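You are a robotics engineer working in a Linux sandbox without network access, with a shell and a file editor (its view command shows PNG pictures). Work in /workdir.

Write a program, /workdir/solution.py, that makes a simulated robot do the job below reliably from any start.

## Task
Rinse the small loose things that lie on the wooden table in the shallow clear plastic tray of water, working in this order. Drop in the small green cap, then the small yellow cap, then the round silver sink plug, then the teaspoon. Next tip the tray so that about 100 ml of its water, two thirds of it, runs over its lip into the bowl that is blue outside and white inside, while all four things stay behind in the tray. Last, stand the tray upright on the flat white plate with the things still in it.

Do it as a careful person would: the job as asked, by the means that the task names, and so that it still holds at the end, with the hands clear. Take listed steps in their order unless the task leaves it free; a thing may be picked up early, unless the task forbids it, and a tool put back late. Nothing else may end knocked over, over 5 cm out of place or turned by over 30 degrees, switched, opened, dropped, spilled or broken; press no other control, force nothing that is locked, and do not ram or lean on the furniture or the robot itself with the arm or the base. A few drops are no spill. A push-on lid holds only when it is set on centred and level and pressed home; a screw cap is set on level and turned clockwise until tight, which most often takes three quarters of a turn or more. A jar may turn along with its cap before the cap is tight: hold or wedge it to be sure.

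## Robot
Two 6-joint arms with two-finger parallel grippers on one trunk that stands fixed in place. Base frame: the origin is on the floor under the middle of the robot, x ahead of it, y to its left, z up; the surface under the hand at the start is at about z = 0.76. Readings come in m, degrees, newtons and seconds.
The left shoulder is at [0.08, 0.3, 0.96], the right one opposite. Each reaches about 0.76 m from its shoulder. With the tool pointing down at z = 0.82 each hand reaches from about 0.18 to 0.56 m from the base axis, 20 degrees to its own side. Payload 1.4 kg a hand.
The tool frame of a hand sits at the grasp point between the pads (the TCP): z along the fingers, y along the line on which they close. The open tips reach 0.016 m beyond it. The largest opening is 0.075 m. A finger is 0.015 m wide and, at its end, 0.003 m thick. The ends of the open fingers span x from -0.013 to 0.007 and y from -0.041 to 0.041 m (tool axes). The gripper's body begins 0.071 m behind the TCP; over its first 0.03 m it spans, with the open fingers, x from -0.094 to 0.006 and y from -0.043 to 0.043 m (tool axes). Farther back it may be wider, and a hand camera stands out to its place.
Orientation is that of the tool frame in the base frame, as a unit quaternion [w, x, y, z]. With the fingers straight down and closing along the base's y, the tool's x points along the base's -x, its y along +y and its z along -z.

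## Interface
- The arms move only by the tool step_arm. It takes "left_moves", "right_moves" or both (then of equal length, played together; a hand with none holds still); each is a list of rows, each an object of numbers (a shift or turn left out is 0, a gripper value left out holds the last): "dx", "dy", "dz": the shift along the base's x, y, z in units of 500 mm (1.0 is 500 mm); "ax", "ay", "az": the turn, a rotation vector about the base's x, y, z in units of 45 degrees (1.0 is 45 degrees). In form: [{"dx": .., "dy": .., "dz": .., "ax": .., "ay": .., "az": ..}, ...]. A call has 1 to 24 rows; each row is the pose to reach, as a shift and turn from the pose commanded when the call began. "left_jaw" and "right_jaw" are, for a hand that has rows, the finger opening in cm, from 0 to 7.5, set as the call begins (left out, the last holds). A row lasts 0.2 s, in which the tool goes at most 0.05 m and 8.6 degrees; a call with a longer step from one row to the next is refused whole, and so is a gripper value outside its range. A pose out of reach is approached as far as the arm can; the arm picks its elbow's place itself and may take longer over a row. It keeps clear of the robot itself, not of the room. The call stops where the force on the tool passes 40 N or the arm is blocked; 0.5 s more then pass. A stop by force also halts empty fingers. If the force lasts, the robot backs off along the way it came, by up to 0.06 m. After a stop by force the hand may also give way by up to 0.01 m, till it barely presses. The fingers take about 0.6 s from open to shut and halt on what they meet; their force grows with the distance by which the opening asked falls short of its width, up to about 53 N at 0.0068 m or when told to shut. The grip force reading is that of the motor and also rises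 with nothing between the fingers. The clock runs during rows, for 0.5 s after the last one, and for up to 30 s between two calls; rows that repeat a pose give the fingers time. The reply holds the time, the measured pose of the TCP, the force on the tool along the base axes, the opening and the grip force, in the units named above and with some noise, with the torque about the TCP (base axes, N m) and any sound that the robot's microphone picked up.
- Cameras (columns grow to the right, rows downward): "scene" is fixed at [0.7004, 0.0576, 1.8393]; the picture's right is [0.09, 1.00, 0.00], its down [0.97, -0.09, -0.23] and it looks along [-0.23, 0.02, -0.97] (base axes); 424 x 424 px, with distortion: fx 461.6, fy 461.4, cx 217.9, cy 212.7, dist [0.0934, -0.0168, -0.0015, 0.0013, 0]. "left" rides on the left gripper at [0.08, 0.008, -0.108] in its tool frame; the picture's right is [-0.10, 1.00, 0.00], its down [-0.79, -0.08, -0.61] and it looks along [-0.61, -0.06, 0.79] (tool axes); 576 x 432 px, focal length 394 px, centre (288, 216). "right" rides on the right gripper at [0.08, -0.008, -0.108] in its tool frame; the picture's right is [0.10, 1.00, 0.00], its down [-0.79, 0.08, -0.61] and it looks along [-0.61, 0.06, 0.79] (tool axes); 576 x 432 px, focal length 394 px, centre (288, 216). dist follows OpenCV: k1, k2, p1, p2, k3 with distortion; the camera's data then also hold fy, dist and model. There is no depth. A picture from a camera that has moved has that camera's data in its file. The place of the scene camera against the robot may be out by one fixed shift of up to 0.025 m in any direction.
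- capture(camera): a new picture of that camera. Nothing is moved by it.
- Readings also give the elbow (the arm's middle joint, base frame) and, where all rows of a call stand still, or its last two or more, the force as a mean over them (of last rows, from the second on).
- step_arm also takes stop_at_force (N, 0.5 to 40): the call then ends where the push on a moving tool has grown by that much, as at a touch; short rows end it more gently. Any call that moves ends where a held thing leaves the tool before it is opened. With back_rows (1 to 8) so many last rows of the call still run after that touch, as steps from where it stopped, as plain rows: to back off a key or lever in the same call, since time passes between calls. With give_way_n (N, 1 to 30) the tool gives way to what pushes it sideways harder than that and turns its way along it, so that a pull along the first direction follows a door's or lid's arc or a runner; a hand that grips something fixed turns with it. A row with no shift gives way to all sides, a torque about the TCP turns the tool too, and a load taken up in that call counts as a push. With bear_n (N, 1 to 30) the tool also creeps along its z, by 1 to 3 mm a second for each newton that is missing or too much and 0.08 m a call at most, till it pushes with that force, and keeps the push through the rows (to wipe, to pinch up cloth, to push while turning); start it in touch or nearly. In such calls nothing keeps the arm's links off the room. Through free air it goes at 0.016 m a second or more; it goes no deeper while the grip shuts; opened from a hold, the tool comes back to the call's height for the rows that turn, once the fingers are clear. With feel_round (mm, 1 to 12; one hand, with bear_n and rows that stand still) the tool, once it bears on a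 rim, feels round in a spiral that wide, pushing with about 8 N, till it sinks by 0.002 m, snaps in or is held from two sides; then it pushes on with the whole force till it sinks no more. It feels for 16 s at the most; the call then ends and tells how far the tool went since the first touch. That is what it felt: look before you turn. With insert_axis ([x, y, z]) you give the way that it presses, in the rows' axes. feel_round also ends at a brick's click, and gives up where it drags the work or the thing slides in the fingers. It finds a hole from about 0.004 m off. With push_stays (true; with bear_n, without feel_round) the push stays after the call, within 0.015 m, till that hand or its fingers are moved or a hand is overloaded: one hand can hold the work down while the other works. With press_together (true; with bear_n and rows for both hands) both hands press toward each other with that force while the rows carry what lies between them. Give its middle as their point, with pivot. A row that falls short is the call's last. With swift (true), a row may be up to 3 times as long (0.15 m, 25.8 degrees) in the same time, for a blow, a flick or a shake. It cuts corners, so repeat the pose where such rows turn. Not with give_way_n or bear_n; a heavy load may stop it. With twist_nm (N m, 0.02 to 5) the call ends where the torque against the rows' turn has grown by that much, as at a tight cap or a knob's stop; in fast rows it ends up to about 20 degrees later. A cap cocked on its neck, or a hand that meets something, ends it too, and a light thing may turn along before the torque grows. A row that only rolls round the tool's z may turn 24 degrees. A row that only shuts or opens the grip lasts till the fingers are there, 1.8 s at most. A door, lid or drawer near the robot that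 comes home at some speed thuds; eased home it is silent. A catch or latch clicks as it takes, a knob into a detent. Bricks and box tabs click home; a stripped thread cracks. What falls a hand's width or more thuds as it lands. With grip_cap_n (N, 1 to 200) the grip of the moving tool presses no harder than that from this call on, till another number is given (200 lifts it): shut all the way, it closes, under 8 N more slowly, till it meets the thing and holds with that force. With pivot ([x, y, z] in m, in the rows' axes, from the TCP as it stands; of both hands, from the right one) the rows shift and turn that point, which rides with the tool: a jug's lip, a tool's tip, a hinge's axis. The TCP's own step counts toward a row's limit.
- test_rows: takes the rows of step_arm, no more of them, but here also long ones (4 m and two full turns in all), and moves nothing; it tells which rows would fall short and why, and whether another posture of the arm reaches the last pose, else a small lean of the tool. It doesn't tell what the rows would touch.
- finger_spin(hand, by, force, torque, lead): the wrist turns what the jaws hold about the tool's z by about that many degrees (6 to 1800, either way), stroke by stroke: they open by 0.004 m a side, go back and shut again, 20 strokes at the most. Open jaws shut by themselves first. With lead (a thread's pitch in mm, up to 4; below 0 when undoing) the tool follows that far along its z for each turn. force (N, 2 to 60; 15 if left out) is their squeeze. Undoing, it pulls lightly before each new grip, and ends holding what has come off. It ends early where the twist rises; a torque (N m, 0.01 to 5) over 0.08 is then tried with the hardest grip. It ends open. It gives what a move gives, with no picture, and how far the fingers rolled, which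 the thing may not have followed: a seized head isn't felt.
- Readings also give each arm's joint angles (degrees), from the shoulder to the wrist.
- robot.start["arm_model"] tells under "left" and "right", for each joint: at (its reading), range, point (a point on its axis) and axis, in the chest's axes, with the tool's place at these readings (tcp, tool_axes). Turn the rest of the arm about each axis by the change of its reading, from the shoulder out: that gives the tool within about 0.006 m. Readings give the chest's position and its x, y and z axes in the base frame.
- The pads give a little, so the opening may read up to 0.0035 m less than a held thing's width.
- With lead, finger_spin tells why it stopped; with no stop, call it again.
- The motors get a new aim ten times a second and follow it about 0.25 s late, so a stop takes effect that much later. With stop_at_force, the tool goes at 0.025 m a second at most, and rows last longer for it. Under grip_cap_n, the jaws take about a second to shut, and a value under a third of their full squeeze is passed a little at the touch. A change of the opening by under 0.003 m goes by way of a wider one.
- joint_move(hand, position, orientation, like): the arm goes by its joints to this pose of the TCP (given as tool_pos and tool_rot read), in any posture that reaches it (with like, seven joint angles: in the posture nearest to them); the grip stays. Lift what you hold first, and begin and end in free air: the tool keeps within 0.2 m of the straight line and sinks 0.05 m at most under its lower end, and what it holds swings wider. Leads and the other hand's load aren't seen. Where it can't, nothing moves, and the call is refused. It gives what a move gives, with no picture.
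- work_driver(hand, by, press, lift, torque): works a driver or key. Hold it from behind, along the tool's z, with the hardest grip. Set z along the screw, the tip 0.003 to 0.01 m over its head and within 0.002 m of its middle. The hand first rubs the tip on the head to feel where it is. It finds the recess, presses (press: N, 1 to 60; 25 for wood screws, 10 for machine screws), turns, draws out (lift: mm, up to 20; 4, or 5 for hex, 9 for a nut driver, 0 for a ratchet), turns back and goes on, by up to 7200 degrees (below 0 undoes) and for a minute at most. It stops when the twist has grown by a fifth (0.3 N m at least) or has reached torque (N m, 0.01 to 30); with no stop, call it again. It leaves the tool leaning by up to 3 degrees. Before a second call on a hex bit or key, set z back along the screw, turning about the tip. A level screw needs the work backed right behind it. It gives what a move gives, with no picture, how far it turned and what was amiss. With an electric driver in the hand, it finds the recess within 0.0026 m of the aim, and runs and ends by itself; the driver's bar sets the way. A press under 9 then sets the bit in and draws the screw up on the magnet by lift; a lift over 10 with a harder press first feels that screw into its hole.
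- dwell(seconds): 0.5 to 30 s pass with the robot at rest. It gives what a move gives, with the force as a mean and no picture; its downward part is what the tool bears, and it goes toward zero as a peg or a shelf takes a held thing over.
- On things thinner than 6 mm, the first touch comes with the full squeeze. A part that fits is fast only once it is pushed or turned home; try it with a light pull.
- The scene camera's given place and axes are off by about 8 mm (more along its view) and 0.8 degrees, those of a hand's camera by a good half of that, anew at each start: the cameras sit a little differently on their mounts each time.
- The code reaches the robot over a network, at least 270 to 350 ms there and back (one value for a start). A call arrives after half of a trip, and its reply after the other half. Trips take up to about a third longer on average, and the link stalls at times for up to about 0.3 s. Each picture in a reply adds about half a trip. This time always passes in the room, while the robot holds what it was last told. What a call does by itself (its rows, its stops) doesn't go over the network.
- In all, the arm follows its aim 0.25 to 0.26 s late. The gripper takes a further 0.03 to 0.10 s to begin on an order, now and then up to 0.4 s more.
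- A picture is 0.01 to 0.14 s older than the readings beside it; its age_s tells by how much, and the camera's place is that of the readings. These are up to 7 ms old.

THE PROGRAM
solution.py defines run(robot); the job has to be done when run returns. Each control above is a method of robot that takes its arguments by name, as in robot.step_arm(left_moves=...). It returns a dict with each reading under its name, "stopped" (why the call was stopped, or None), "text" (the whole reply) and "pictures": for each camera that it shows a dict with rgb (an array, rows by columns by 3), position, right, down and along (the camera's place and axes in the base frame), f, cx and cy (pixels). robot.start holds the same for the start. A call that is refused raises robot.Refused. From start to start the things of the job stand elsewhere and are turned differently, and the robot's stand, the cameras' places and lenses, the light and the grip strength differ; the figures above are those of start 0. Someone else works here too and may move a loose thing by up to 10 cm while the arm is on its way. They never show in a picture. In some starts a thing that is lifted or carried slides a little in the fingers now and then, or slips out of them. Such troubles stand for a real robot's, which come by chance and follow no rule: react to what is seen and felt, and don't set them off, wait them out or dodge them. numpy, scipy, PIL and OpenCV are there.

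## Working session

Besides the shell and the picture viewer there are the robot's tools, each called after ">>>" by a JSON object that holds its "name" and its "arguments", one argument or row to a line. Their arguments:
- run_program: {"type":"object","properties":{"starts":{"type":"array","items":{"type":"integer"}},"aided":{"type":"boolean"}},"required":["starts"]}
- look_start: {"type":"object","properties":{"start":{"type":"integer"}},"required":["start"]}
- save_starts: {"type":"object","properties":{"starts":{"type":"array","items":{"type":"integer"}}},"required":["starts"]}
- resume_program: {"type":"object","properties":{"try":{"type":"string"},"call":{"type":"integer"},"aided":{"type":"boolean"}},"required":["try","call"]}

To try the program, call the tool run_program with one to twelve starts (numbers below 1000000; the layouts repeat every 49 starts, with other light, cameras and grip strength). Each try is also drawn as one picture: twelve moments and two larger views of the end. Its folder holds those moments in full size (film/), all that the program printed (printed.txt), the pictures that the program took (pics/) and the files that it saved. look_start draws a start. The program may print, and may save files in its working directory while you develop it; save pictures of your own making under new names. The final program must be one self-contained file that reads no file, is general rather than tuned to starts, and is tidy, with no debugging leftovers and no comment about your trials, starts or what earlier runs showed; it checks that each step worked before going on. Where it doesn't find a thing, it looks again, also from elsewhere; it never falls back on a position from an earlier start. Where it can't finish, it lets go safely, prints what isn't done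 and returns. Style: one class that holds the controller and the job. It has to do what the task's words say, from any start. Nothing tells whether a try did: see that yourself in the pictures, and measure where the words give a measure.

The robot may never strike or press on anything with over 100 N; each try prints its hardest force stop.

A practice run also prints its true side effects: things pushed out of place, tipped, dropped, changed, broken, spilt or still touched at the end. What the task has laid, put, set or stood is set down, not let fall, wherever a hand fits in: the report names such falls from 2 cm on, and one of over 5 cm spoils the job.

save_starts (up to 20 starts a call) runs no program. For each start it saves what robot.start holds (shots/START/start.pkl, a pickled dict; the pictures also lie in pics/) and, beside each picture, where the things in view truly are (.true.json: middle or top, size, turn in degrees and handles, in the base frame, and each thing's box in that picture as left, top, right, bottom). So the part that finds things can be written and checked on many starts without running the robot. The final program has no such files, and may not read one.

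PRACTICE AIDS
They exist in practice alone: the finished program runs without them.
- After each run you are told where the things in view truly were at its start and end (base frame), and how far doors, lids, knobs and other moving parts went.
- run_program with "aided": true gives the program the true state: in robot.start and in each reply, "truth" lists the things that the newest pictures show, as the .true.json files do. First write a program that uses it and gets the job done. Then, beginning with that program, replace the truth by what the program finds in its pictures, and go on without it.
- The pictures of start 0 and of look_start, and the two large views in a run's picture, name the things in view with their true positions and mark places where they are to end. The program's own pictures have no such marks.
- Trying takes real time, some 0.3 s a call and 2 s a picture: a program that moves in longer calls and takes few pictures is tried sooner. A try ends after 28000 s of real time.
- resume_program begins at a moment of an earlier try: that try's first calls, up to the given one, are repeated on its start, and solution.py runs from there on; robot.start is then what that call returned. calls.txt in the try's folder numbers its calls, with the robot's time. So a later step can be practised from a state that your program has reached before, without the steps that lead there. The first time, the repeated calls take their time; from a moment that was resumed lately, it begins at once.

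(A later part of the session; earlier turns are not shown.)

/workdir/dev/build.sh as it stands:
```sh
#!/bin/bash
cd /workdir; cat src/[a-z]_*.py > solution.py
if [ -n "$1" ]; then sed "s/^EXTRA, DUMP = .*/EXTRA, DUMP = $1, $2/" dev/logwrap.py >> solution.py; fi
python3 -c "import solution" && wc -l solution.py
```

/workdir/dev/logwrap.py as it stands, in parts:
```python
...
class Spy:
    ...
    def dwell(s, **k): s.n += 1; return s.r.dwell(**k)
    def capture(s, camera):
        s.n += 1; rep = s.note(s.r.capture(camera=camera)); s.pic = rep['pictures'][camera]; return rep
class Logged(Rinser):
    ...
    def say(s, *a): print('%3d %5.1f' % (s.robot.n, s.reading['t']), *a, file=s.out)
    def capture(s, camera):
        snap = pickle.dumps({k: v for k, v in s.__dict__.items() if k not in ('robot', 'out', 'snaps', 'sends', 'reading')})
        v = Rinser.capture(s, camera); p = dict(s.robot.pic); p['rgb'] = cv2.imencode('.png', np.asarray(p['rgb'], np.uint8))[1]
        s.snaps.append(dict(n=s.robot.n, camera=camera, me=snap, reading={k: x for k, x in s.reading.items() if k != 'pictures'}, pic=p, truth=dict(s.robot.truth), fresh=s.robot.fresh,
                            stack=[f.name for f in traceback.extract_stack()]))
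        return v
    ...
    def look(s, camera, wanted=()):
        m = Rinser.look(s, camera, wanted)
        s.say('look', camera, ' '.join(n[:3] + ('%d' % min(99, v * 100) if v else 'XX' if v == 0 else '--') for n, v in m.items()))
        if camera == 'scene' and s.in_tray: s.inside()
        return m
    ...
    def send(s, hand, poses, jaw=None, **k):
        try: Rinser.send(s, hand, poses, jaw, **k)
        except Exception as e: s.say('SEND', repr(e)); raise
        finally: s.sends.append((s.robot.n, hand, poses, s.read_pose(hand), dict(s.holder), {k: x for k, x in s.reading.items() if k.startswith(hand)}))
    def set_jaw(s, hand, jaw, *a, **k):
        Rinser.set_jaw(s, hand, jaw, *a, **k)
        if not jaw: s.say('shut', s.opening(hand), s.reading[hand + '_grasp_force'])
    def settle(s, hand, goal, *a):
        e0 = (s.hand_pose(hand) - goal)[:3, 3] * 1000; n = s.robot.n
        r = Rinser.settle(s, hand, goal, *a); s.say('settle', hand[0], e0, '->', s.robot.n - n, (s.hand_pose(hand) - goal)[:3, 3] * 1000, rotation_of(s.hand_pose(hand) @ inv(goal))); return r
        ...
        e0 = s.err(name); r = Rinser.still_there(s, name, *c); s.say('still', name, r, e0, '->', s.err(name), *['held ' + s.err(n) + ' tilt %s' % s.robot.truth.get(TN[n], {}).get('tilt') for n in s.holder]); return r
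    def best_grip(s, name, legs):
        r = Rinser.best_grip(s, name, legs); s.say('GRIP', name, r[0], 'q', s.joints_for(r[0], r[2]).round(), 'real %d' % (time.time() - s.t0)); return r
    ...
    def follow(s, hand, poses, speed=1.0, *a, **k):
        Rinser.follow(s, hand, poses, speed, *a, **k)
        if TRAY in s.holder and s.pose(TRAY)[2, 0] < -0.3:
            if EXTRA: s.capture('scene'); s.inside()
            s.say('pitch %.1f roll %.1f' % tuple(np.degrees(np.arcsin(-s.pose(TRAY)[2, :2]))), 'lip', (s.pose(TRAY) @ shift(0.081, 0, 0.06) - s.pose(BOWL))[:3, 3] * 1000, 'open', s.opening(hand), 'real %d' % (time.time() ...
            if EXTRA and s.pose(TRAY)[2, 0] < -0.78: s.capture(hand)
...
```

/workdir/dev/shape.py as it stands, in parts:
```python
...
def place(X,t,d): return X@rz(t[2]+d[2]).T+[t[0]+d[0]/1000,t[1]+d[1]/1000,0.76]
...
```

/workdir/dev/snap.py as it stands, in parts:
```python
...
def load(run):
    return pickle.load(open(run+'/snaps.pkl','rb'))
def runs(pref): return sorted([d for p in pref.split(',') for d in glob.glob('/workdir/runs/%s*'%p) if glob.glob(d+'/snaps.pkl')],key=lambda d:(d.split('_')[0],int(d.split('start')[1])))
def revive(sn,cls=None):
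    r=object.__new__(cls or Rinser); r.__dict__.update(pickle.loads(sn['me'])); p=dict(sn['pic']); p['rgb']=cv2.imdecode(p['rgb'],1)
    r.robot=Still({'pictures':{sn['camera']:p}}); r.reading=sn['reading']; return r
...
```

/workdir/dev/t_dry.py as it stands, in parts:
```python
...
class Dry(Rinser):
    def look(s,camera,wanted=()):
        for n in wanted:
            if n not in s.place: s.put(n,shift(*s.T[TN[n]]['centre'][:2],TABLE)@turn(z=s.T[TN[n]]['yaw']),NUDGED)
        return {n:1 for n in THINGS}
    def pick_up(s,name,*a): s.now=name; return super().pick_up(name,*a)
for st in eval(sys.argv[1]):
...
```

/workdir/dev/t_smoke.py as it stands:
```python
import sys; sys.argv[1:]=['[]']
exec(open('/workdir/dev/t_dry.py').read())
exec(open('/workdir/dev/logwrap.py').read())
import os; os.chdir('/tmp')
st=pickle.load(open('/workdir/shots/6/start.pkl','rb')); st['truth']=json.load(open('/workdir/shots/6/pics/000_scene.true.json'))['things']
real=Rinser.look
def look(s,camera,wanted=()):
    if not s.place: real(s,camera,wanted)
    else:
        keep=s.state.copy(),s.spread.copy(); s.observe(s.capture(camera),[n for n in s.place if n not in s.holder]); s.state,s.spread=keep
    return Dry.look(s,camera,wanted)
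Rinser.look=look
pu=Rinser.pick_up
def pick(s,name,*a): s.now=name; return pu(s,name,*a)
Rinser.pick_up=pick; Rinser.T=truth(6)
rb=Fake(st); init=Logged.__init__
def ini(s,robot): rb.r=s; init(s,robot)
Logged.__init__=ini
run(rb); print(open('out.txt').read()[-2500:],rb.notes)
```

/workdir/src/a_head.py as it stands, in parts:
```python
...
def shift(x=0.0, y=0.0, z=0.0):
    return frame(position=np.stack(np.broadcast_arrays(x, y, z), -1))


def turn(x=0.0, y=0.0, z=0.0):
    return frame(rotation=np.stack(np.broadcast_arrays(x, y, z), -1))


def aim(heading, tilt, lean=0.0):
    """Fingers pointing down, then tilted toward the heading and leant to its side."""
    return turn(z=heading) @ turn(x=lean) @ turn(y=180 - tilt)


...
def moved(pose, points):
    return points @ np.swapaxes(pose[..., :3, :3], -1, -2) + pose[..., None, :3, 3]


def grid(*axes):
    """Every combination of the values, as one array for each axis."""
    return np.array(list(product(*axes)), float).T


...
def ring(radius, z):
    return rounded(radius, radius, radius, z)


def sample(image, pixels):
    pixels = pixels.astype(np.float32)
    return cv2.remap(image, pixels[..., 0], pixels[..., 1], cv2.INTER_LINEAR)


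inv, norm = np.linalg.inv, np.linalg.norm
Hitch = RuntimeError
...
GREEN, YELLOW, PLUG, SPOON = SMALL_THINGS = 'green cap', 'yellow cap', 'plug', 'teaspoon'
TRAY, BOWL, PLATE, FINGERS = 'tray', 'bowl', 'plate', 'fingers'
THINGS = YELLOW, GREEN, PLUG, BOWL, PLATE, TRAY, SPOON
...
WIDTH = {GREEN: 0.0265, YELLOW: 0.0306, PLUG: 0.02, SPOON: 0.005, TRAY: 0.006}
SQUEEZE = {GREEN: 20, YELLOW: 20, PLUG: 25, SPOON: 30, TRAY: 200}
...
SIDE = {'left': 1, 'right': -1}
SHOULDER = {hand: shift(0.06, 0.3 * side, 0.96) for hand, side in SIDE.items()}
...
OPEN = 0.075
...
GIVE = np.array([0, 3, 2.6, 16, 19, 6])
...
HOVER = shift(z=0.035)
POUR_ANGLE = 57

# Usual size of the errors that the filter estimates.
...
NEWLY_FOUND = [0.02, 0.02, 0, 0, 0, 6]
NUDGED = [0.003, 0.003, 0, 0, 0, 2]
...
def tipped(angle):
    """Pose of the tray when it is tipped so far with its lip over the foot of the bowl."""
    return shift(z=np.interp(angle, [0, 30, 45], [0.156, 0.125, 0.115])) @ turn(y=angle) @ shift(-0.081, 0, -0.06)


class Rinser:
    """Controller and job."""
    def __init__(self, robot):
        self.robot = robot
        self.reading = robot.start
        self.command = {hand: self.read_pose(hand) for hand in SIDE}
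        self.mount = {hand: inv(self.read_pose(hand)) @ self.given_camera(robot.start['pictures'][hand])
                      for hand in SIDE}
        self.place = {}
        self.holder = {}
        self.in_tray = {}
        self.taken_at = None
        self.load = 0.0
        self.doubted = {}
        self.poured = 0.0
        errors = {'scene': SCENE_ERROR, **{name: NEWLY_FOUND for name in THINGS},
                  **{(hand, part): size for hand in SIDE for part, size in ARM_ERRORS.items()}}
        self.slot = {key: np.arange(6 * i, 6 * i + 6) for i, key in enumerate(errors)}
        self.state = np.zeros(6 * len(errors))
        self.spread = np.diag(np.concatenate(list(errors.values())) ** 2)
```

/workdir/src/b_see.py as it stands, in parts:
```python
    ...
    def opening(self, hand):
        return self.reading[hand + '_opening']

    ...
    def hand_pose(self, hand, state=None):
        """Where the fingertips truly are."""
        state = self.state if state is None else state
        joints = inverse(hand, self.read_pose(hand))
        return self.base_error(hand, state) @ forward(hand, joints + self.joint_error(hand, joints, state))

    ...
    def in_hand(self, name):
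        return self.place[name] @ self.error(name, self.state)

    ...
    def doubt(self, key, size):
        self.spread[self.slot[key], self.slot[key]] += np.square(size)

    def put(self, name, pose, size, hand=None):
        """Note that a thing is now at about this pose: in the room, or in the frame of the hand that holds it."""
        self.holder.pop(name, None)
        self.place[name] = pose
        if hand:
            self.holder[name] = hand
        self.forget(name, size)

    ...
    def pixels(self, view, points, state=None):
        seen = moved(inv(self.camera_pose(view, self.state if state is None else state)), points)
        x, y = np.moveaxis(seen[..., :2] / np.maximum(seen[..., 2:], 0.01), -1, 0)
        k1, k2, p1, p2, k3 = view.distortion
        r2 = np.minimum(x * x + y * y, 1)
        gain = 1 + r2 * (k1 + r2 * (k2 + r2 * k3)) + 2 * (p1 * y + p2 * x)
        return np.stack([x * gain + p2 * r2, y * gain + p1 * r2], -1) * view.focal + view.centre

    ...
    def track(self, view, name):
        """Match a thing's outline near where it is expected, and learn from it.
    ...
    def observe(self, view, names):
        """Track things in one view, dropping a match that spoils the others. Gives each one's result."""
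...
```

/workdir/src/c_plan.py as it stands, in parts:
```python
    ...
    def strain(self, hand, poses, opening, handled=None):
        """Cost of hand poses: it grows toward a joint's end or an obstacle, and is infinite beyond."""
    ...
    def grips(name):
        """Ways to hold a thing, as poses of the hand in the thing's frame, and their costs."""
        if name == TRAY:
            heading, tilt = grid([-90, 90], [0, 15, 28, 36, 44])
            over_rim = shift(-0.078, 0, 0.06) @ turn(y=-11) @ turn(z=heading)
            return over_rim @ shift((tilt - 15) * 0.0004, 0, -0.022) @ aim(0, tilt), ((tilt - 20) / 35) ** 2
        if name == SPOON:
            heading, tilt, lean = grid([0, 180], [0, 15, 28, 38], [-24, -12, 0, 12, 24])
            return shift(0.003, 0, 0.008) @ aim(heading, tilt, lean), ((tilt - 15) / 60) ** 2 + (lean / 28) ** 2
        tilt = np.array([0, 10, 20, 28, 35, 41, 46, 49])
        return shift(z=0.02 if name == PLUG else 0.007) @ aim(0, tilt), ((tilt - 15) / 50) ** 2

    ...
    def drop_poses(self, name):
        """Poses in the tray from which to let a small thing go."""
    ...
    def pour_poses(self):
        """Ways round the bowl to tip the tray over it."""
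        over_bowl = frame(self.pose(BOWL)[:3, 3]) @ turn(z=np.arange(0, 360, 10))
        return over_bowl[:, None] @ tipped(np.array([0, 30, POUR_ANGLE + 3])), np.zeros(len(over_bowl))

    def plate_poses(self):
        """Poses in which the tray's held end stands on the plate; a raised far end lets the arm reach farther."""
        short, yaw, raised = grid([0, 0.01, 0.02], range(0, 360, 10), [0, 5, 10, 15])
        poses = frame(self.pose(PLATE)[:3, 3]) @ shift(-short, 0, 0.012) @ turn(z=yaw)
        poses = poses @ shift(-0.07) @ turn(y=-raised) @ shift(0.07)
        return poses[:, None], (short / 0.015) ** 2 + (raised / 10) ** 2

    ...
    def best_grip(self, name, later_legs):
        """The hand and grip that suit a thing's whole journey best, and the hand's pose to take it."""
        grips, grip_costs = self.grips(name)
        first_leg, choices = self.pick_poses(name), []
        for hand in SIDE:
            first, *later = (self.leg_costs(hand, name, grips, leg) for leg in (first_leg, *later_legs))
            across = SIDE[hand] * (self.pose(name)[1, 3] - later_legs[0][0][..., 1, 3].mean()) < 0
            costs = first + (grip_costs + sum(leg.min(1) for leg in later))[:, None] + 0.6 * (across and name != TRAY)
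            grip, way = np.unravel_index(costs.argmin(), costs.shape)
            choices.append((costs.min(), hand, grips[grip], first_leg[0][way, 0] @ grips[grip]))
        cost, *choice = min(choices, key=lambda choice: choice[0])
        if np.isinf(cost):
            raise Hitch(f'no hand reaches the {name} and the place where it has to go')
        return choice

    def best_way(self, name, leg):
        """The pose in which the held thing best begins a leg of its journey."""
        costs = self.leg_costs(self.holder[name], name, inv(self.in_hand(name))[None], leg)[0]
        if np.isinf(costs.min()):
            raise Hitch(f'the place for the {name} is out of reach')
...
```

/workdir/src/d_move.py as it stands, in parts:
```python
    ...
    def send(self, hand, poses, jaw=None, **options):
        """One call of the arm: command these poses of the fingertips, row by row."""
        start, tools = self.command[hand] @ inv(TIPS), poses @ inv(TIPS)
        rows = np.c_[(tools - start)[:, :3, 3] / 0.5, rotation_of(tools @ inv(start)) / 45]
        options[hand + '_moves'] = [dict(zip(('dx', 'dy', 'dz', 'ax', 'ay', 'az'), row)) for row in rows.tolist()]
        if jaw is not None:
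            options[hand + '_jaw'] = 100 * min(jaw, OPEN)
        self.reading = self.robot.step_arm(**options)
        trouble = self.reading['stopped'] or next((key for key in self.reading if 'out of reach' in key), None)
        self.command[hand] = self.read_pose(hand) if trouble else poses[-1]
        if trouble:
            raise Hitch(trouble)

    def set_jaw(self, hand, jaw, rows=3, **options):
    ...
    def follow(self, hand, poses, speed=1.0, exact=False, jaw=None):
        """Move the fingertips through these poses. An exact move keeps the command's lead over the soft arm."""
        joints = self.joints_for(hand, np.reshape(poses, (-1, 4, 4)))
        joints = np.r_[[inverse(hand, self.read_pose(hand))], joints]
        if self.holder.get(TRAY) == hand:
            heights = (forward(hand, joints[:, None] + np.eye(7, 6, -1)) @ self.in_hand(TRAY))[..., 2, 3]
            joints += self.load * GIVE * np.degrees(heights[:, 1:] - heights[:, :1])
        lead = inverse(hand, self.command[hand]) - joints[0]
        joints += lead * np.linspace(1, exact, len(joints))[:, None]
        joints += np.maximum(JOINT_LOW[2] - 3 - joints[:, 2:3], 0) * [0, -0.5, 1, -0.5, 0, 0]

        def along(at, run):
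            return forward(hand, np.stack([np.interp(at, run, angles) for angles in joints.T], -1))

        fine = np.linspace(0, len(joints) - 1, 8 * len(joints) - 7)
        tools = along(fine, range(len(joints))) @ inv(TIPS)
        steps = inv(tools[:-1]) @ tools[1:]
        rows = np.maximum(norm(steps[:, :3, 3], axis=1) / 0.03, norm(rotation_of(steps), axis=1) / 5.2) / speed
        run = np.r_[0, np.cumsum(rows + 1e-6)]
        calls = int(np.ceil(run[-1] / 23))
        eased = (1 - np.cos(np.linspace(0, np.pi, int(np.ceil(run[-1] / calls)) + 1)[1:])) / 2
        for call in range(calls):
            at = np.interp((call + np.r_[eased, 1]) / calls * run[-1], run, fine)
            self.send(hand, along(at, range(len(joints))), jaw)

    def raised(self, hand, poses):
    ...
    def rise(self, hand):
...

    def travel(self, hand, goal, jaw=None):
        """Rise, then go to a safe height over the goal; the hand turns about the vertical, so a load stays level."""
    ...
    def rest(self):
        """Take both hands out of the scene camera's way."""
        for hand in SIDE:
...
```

View /workdir/dev/m.png

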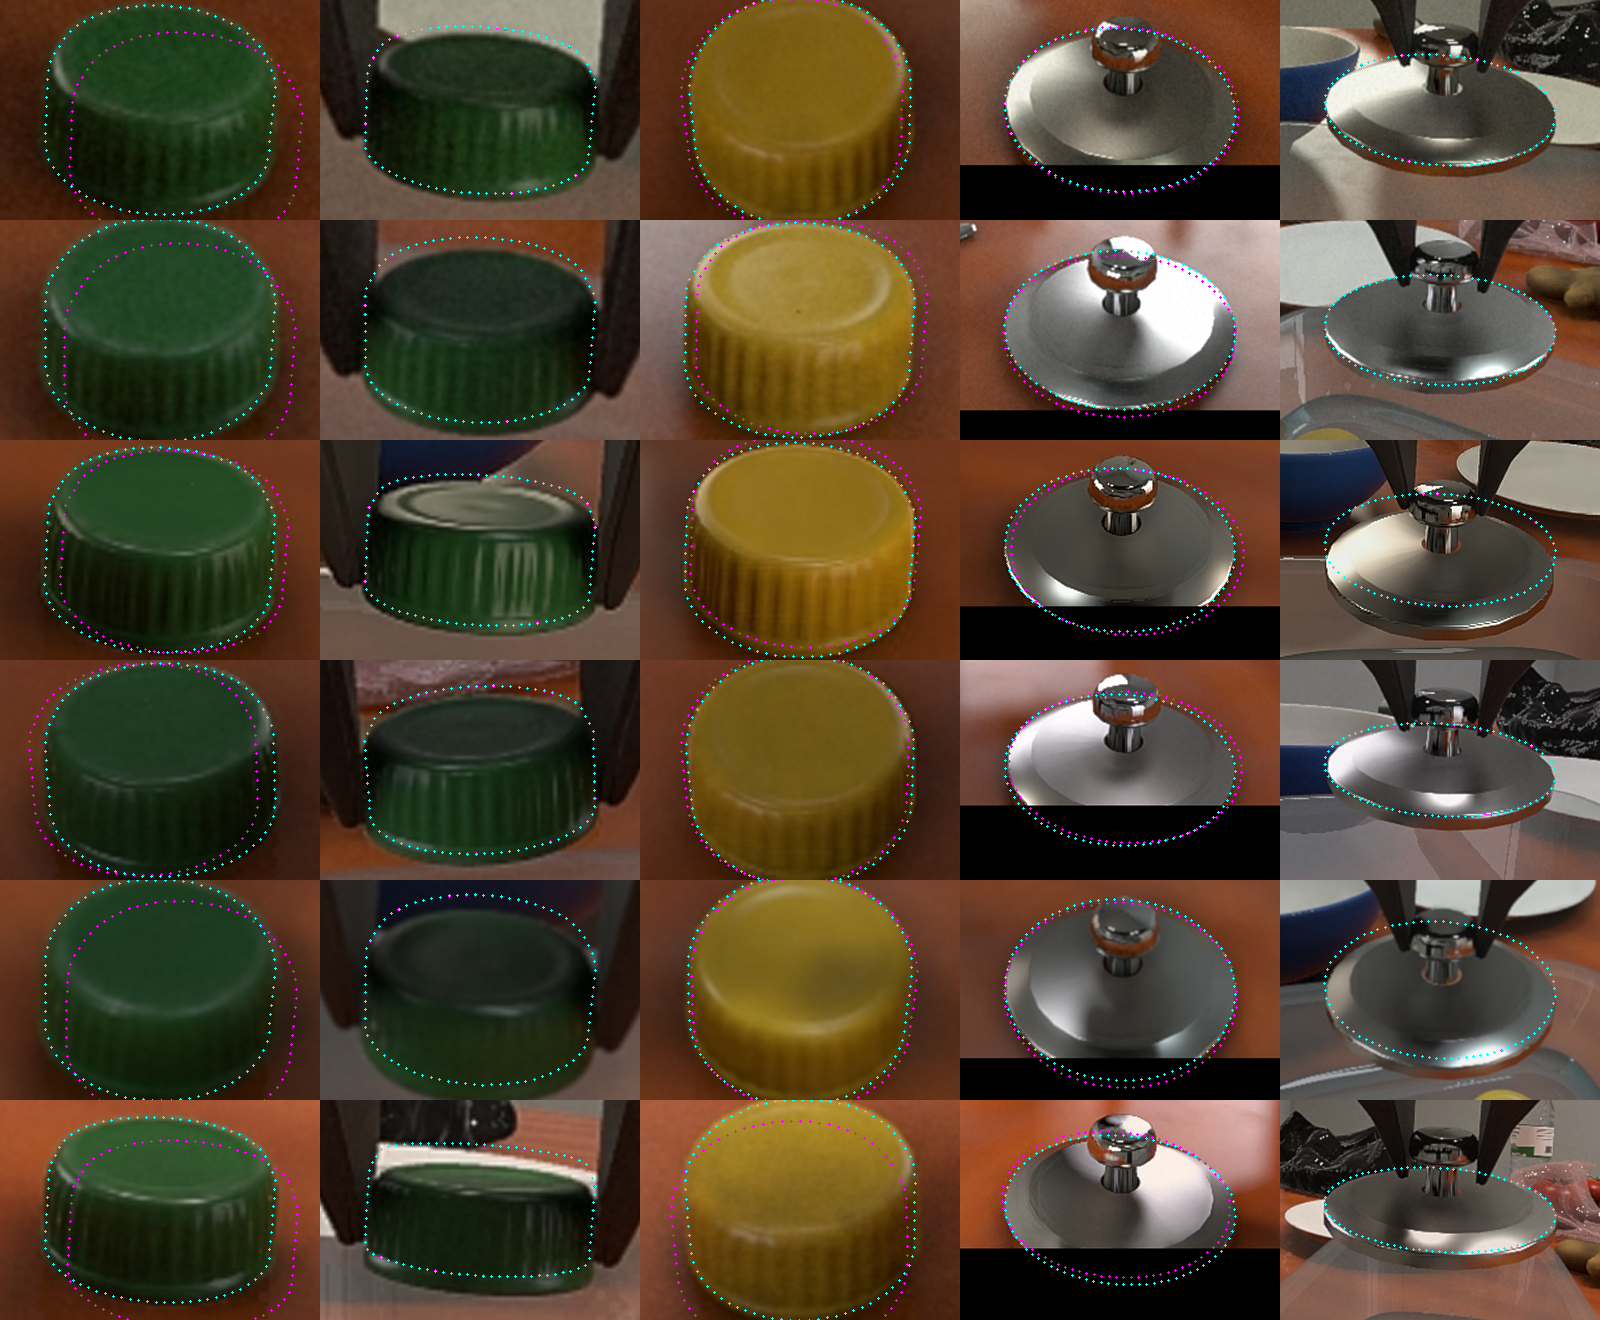

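```bash
cd /workdir; python3 - <<'E'
s=open('src/a_head.py').read()
s=s.replace("POUR_ANGLE = 57\n","POUR_ML, POUR_ANGLE, ML_PER_DEGREE = 100, 54, 3\n")
s=s.replace("        self.poured = 0.0\n","        self.looks_before = {}\n        self.poured = 0.0\n        self.attempt = 0\n")
open('src/a_head.py','w').write(s)

s=open('src/c_plan.py').read()
s=s.replace("return shift(0.003, 0, 0.008) @ aim(heading, tilt, lean), ((tilt - 15) / 60) ** 2 + (lean / 28) ** 2",
 "poses = shift(0.003, 0, 0.006 + abs(lean) * 0.00008) @ aim(heading, tilt, lean)\n            return poses, ((tilt - 15) / 60) ** 2 + (lean / 25) ** 2")
s=s.replace("shift(z=0.02 if name == PLUG else 0.007)","shift(z=0.018 if name == PLUG else 0.006)")
s=s.replace("            grip, way = np.unravel","            costs += np.random.default_rng(self.attempt).random(costs.shape[1]) * 0.4 * max(self.attempt - 1, 0)\n            grip, way = np.unravel")
open('src/c_plan.py','w').write(s)

s=open('src/d_move.py').read()
s=s.replace('''fingertips, row by row."""''','''fingertips, row by row. Gives what stopped it, if anything."""''')
s=s.replace('''        if trouble:
            raise Hitch(trouble)
''','''        return trouble
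''')
s=s.replace('''            self.send(hand, along(at, range(len(joints))), jaw)
''','''            trouble = self.send(hand, along(at, range(len(joints))), jaw)
            if trouble:
                raise Hitch(trouble)
''')
s=s.replace("def along(at, run):","def along(at):").replace("np.interp(at, run, angles)","np.interp(at, range(len(joints)), angles)").replace("along(fine, range(len(joints)))","along(fine)").replace("along(at, range(len(joints)))","along(at)")
open('src/d_move.py','w').write(s)
E
cat > src/e_job.py <<'E'

    # ------------------------------------------------------------------ finding and checking

    def look(self, camera, wanted=()):
        """Take a picture, follow up the known things in it, and search it for wanted ones that are in doubt."""
        view = self.capture(camera)
        names = [name for name in THINGS if name in self.place and name not in self.holder]
        if camera != 'scene' and self.opening(camera) > 0.07:
            names.insert(0, FINGERS)
        view.matches = self.observe(view, names)
        for name in (YELLOW, GREEN, PLATE, BOWL, TRAY, PLUG, SPOON):
            in_doubt = (view.matches.get(name) or 0) < 0.7 if camera == 'scene' else name not in self.place
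            if name in wanted and in_doubt:
                score, pose = self.search(view, name)
                before = self.place.pop(name, pose)
                if score > 0.4:
                    reversed_tray = name == TRAY and pose[:3, 0] @ before[:3, 0] < 0
                    self.put(name, pose @ turn(z=180 * reversed_tray), NEWLY_FOUND)
                    view.matches[name] = self.track(view, name)
        return view

    def survey(self, hand, wanted=()):
        """Look over a hand's side of the table from several sides; this also shows how the arm is off."""
        tilt, lean = grid(range(0, 50, 5), range(-30, 31, 5))
        for swing, distance, roll in ((25, 0.52, 0), (12, 0.5, 55), (30, 0.6, 10), (33, 0.52, -55)):
            spot = SHOULDER[hand] @ turn(z=-SIDE[hand] * swing) @ shift(distance, 0, -0.2)
            poses = spot @ aim(-SIDE[hand] * roll, tilt, lean) @ shift(0.034, 0, -0.19)
            costs = self.strain(hand, poses, OPEN) + (tilt ** 2 + lean ** 2) / 40 ** 2
            self.travel(hand, poses[costs.argmin()], OPEN)
            self.look(hand, wanted)
        self.rest()

    def find(self, *names):
        """Make sure where these things are: from above, and if need be with each hand. Gives the view from above."""
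        self.rest()
        for name in self.place:
            self.doubt(name, NUDGED)
        view = self.look('scene', {*names, *self.place})
        for hand in ('right', 'left'):
            if set(names) - set(self.place):
                self.survey(hand, names)
        for name in names:
            if name not in self.place:
                raise Hitch(f'the {name} is nowhere to be seen')
        return view

    def still_there(self, name, hand):
        """A last look at a thing. One that was doubted just before, yet found in the same place, is trusted."""
        pose, doubted_at = self.pose(name), self.doubted.pop(name, np.inf)
        self.doubt(name, NUDGED)
        for camera in (hand, 'scene') if name in SMALL_THINGS else ('scene', hand):
            match = self.look(camera).matches[name]
            if match is not None:
                break
        if (match or 0) > (0.6 if name in SMALL_THINGS else 0.7) or norm((pose - doubted_at)[:2, 3]) < 0.006:
            return True
        self.doubted[name] = pose
        return False

    def change_in(self, view, name, awaited):
        """Share of a thing's middle that looks different from when the awaited thing was first looked for there."""
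        points = grid(np.arange(-0.068, 0.069, 0.002), np.arange(-0.03, 0.031, 0.002), [0.02]).T
        now = sample(view.rgb, self.pixels(view, moved(self.pose(name), points))[None])
        return (norm(now - self.looks_before.setdefault(awaited, now), axis=-1) > 15).mean()

    def lies_in_tray(self, name):
        view = self.find(TRAY)
        return self.change_in(view, TRAY, name) > 0.03 and name not in self.place and self.search(view, name)[0] < 0.62

    def water_in_bowl(self, view):
        """Millilitres in the bowl, judged by the width of the water's surface; 0 if no water shows."""
        radii = np.arange(0.03, 0.064, 0.0002)[:, None, None]
        rings = (ring(1, 0) * (radii + beyond) + (0.7 * radii - 0.012) * [0, 0, 1] for beyond in (-0.002, 0.002))
        inside, outside = (self.pixels(view, moved(self.pose(BOWL), points)) for points in rings)
        free = sample(view.free, inside) * sample(view.free, outside)
        darker = 1 - sample(view.rgb, inside)[..., 0] / (sample(view.rgb, outside)[..., 0] + 1)
        edges = (np.clip(darker, -0.1, 0.25) * free).sum(1) / np.maximum(free.sum(1), 36)
        return 107 * (radii.flat[edges.argmax()] / 0.0535) ** 3.4 if edges.max() > 0.07 else 0.0

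    # ------------------------------------------------------------------ handling things

    def pick_up(self, name, *later_legs):
        hand, grip, goal = self.best_grip(name, later_legs)
        on_thing = inv(self.pose(name)) @ goal
        self.travel(hand, goal, WIDTH[name] + 0.025)
        self.follow(hand, HOVER @ goal, 0.5, exact=True)
        if not self.still_there(name, hand):
            raise Hitch(f'the {name} is not where it was')
        goal = self.pose(name) @ on_thing
        if self.settle(hand, goal) > 0.008:
            raise Hitch(f'the fingers did not get round the {name}')
        if name == TRAY:
            self.set_jaw(hand, 0.012)
        self.set_jaw(hand, 0, 5, grip_cap_n=SQUEEZE[name])
        if abs(self.opening(hand) - WIDTH[name]) > 0.004:
            raise Hitch(f'the fingers missed the {name}')
        self.taken_at = self.hand_pose(hand)
        x, _, z = (inv(self.taken_at) @ goal)[:3, 3]
        self.put(name, shift(x, 0, z) @ inv(grip), NUDGED, hand)
        if name == TRAY:
            self.bearing = True
            self.follow(hand, shift(z=0.015) @ self.taken_at, 0.2)
        self.rise(hand)
        self.check_hold(name)

    def check_hold(self, name):
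        if self.opening(self.holder[name]) < 0.001:
            raise Hitch(f'the {name} slipped out of the fingers')

    def bring(self, name, target, ways):
        """Carry the held thing to just over the best of its poses at the target. Gives that pose."""
        hand = self.holder[name]
        for _ in range(3):
            pose = self.best_way(name, ways())
            on_target, goal = inv(self.pose(target)) @ pose, pose @ inv(self.in_hand(name))
            self.travel(hand, goal)
            if target != BOWL:
                self.follow(hand, HOVER @ goal, 0.4, exact=True)
            self.check_hold(name)
            if self.still_there(target, hand):
                return self.pose(target) @ on_target
            self.travel(hand, self.taken_at)
            self.look('scene', [target])
            if target not in self.place:
                break
        raise Hitch(f'the {target} is not where it was')

    def release(self, name, by):
        hand = self.holder.pop(name)
        del self.place[name]
        self.set_jaw(hand, self.opening(hand) + by, 4)
        self.rise(hand)

    def set_down(self, name, pose):
        """Lower the held thing till it stands, hand its weight over, and open the fingers little by little."""
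        hand = self.holder[name]
        goal = pose @ inv(self.in_hand(name))
        self.settle(hand, shift(z=0.004) @ goal, 1)
        self.bearing = False
        self.follow(hand, shift(z=-0.003) @ goal, 0.2)
        for wider in (0.004, 0.008, 0.012):
            self.set_jaw(hand, WIDTH[name] + wider)
        self.release(name, 0.012)

    def let_go(self):
        """Put back what is still held, and clear the hands."""
        for name, hand in list(self.holder.items()):
            self.set_jaw(hand, 0, 5)
            if self.opening(hand) > 0.001:
                self.travel(hand, self.taken_at)
                self.follow(hand, HOVER @ self.taken_at, 0.4, exact=True)
                self.set_down(name, self.taken_at @ self.in_hand(name))
            else:
                self.release(name, 0.025)
        for hand in SIDE:
            if self.reading[hand + '_grasp_force'] > 5:
                self.set_jaw(hand, self.opening(hand) + 0.02)
        self.rest()

    # ------------------------------------------------------------------ the job

    def get_bearings(self):
        self.find(*THINGS)
        for hand in SIDE:
            self.survey(hand)

    def rinse(self, name):
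        if self.lies_in_tray(name):
            return
        if name not in self.place:
            self.find(name)
        self.pick_up(name, self.drop_poses(name))
        hand, pose = self.holder[name], self.bring(name, TRAY, lambda: self.drop_poses(name))
        self.settle(hand, shift(z=0.022) @ pose @ inv(self.in_hand(name)), 2)
        self.settle(hand, pose @ inv(self.in_hand(name)), 1)
        self.release(name, 0.008)
        if not self.lies_in_tray(name):
            raise Hitch(f'the {name} did not land in the tray')
        self.in_tray[name] = (inv(self.pose(TRAY)) @ pose)[0, 3]

    def tip_over_bowl(self, angle):
        hand, over_bowl = self.holder[TRAY], self.bring(TRAY, BOWL, self.pour_poses) @ inv(tipped(0))

        def tip(end, speed):
            start = np.degrees(np.arcsin(-self.pose(TRAY)[2, 0]))
            poses = over_bowl @ tipped(np.linspace(start, end, 7)[1:]) @ inv(self.in_hand(TRAY))
            self.follow(hand, poses, speed, exact=end > start > 20)

        try:
            tip(30, 0.4)
            tip((30 + angle) / 2, 0.15)
            tip(angle, 0.15)
            self.reading = self.robot.dwell(seconds=2)
        finally:
            tip(0, 0.5)

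    def pour(self):
        self.find(TRAY, BOWL, PLATE)
        self.pick_up(TRAY, self.pour_poses(), self.plate_poses())
        angle = POUR_ANGLE
        for _ in range(2):
            self.tip_over_bowl(angle)
            self.check_hold(TRAY)
            self.travel(self.holder[TRAY], self.taken_at)
            self.poured = self.water_in_bowl(self.look('scene'))
            if not 0 < self.poured < 0.87 * POUR_ML:
                break
            angle += min((POUR_ML - self.poured) / ML_PER_DEGREE, 8)

    def stand_on_plate(self):
        if TRAY not in self.holder:
            self.find(TRAY, PLATE)
            self.pick_up(TRAY, self.plate_poses())
        self.change_in(self.look('scene'), PLATE, TRAY)
        self.set_down(TRAY, self.bring(TRAY, PLATE, self.plate_poses))

    def check_result(self):
        view = self.find(BOWL, PLATE)
        self.poured = self.water_in_bowl(view)
        if self.change_in(view, PLATE, TRAY) < 0.4:
            raise Hitch('the tray does not show on the plate')
        if abs(self.poured - POUR_ML) > 0.25 * POUR_ML:
            raise Hitch(f'the bowl shows about {self.poured:.0f} ml')

    def persist(self, step, *things):
        """Do a step, starting it afresh after a hitch. Gives the last hitch if it never worked."""
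        hitch = None
        for self.attempt in range(6):
            try:
                if hitch:
                    self.let_go()
                return step(*things)
            except (Hitch, self.robot.Refused) as error:
                hitch = error
        return hitch

    def run(self):
        steps = [('find the things', self.get_bearings),
                 *((f'drop the {name} into the tray', self.rinse, name) for name in SMALL_THINGS),
                 ('pour into the bowl', self.pour), ('stand the tray on the plate', self.stand_on_plate),
                 ('confirm the result', self.check_result)]
        for number, (_, *step) in enumerate(steps):
            hitch = self.persist(*step)
            if hitch:
                self.persist(self.let_go)
                print(f'Stopped: {hitch}. Not done: ' + '; '.join(step[0] for step in steps[number:]) + '.')
                return
        print(f'Done: the tray stands on the plate, and the bowl shows about {self.poured:.0f} ml.')


def run(robot):
    Rinser(robot).run()
E
python3 - <<'E'
s=open('/workdir/src/a_head.py').read()
s=s.replace("self.load = 0.0","self.bearing = False")
open('/workdir/src/a_head.py','w').write(s)
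s=open('/workdir/src/d_move.py').read()
s=s.replace("if self.holder.get(TRAY) == hand:","if self.bearing and self.holder.get(TRAY) == hand:").replace("self.load * GIVE","(1 - self.poured / 280) * GIVE")
open('/workdir/src/d_move.py','w').write(s)
s=open('/workdir/dev/logwrap.py').read()
s=s.replace("for n, v in m.items()","for n, v in m.matches.items()")
s=s.replace('''        try: Rinser.send(s, hand, poses, jaw, **k)
''','''        try:
            t = Rinser.send(s, hand, poses, jaw, **k)
            x = [l for l in s.reading['text'].split('\\n') if not l.startswith(('left_', 'right_', 'chest', 't:'))]
            if t or x: s.say('SEND', t, [l[:80] for l in x if l != t][:2])
            return t
''')
s=s.replace('''    def best_grip(s''','''    def change_in(s, *a):
        r = Rinser.change_in(s, *a); s.say('change', a[1:], '%.3f' % r); return r
    def water_in_bowl(s, v):
        r = Rinser.water_in_bowl(s, v); s.say('NOTE water %.0f' % r); return r
    def best_grip(s''')
open('/workdir/dev/logwrap.py','w').write(s)
s=open('/workdir/dev/t_dry.py').read()
s=s.replace("        return {n:1 for n in THINGS}\n","""        return SimpleNamespace(matches={n:1 for n in THINGS})
    def change_in(s,v,n,a): r=a in s.looks_before; s.looks_before[a]=1; return r
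    def search(s,v,n): return 0,None
    def water_in_bowl(s,v): return 100
""")
open('/workdir/dev/t_dry.py','w').write(s)
s=open('/workdir/dev/t_smoke.py').read()
s=s.replace("    if not s.place: real(s,camera,wanted)\n","    if not s.place: v=real(s,camera,wanted); print(s.change_in(v,TRAY,'x'),s.water_in_bowl(v)); Rinser.search=Dry.search; Rinser.change_in=Dry.change_in; Rinser.water_in_bowl=Dry.water_in_bowl\n").replace("[-2500:]","[-300:]")
open('/workdir/dev/t_smoke.py','w').write(s)
E
cd dev; python3 t_dry.py 'range(0,40,3)' | paste - - | cut -c1-3,70-; python3 t_smoke.py; cat > t_water.py <<'E'
from snap import *
for d in runs(sys.argv[1]):
    S,_=load(d); o=d[-7:]
    for sn in S:
        if sn['camera']=='scene' and sn['n']>20:
            r=revive(sn); o+=' %.0f'%r.water_in_bowl(r.capture('scene'))
    print(o)
E
python3 t_water.py 013; ./build.sh False False
```

```text
0 D.	   t 224 calls 86 arms 0.136 set() 2.3s
3 D.	   t 214 calls 83 arms 0.185 set() 2.2s
6 D.	   t 229 calls 86 arms 0.238 set() 2.2s
9 D.	   t 230 calls 85 arms 0.106 set() 2.3s
12 l.	   t 222 calls 85 arms 0.190 set() 2.4s
15 l.	   t 218 calls 83 arms 0.214 set() 2.2s
18 l.	   t 221 calls 85 arms 0.230 set() 2.6s
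21 l.	   t 223 calls 85 arms 0.261 set() 2.0s
24 l.	   t 224 calls 85 arms 0.175 set() 2.3s
27 l.	   t 226 calls 85 arms 0.215 set() 2.7s
30 l.	   t 222 calls 85 arms 0.260 set() 2.9s
33 l.	   t 226 calls 85 arms 0.256 set() 3.0s
36 l.	   t 225 calls 85 arms 0.235 set() 2.8s
39 l.	   t 213 calls 83 arms 0.181 set() 2.7s
0.0 0.0
Done: the tray stands on the plate, and the bowl shows about 100 ml.
ilt 0 |
126   0.0 NOTE water 100
126   0.0 change ('plate', 'tray') 1.000
127   0.0    tray [0.535, 0.011, 0.79] yaw -11.0 tilt 0 |
127   0.0 END real 15
130   0.0 settle l [-0.  0. 35.] -> 1 [ 0.  0. -0.] [0. 0. 0.]
132   0.0 shut 0.006 0.1
140   0.0    tray [0.535, 0.011, 0.79] yaw -11.0 tilt 0 |
 set()
_start0 0 0 0 0 0 0 0 0 0 0 0 0 0 0 0 0 0 61 89 102 102
_start3 0 0 0 0 0 0 0 0 0 0 0 0 0 0 0 106 105
_start8 0 0 0 0 0 0 0 0 0 0 0 0 0 0 0 0 0 0 0 109 108
_start9 0 0 0 0 0 0 0 0 0 0 0 0 0 0 0 0 66 95 109 108
start14 0 0 0 0 0 0 0 0 0 0 0 0 0 0 0 0 0 0 0 0 0 0 0 105 108
start24 0 0 0 0 0 0 0 0 0 0 0 0 0 0 0 0 74 93 0 113
1031 solution.py
```

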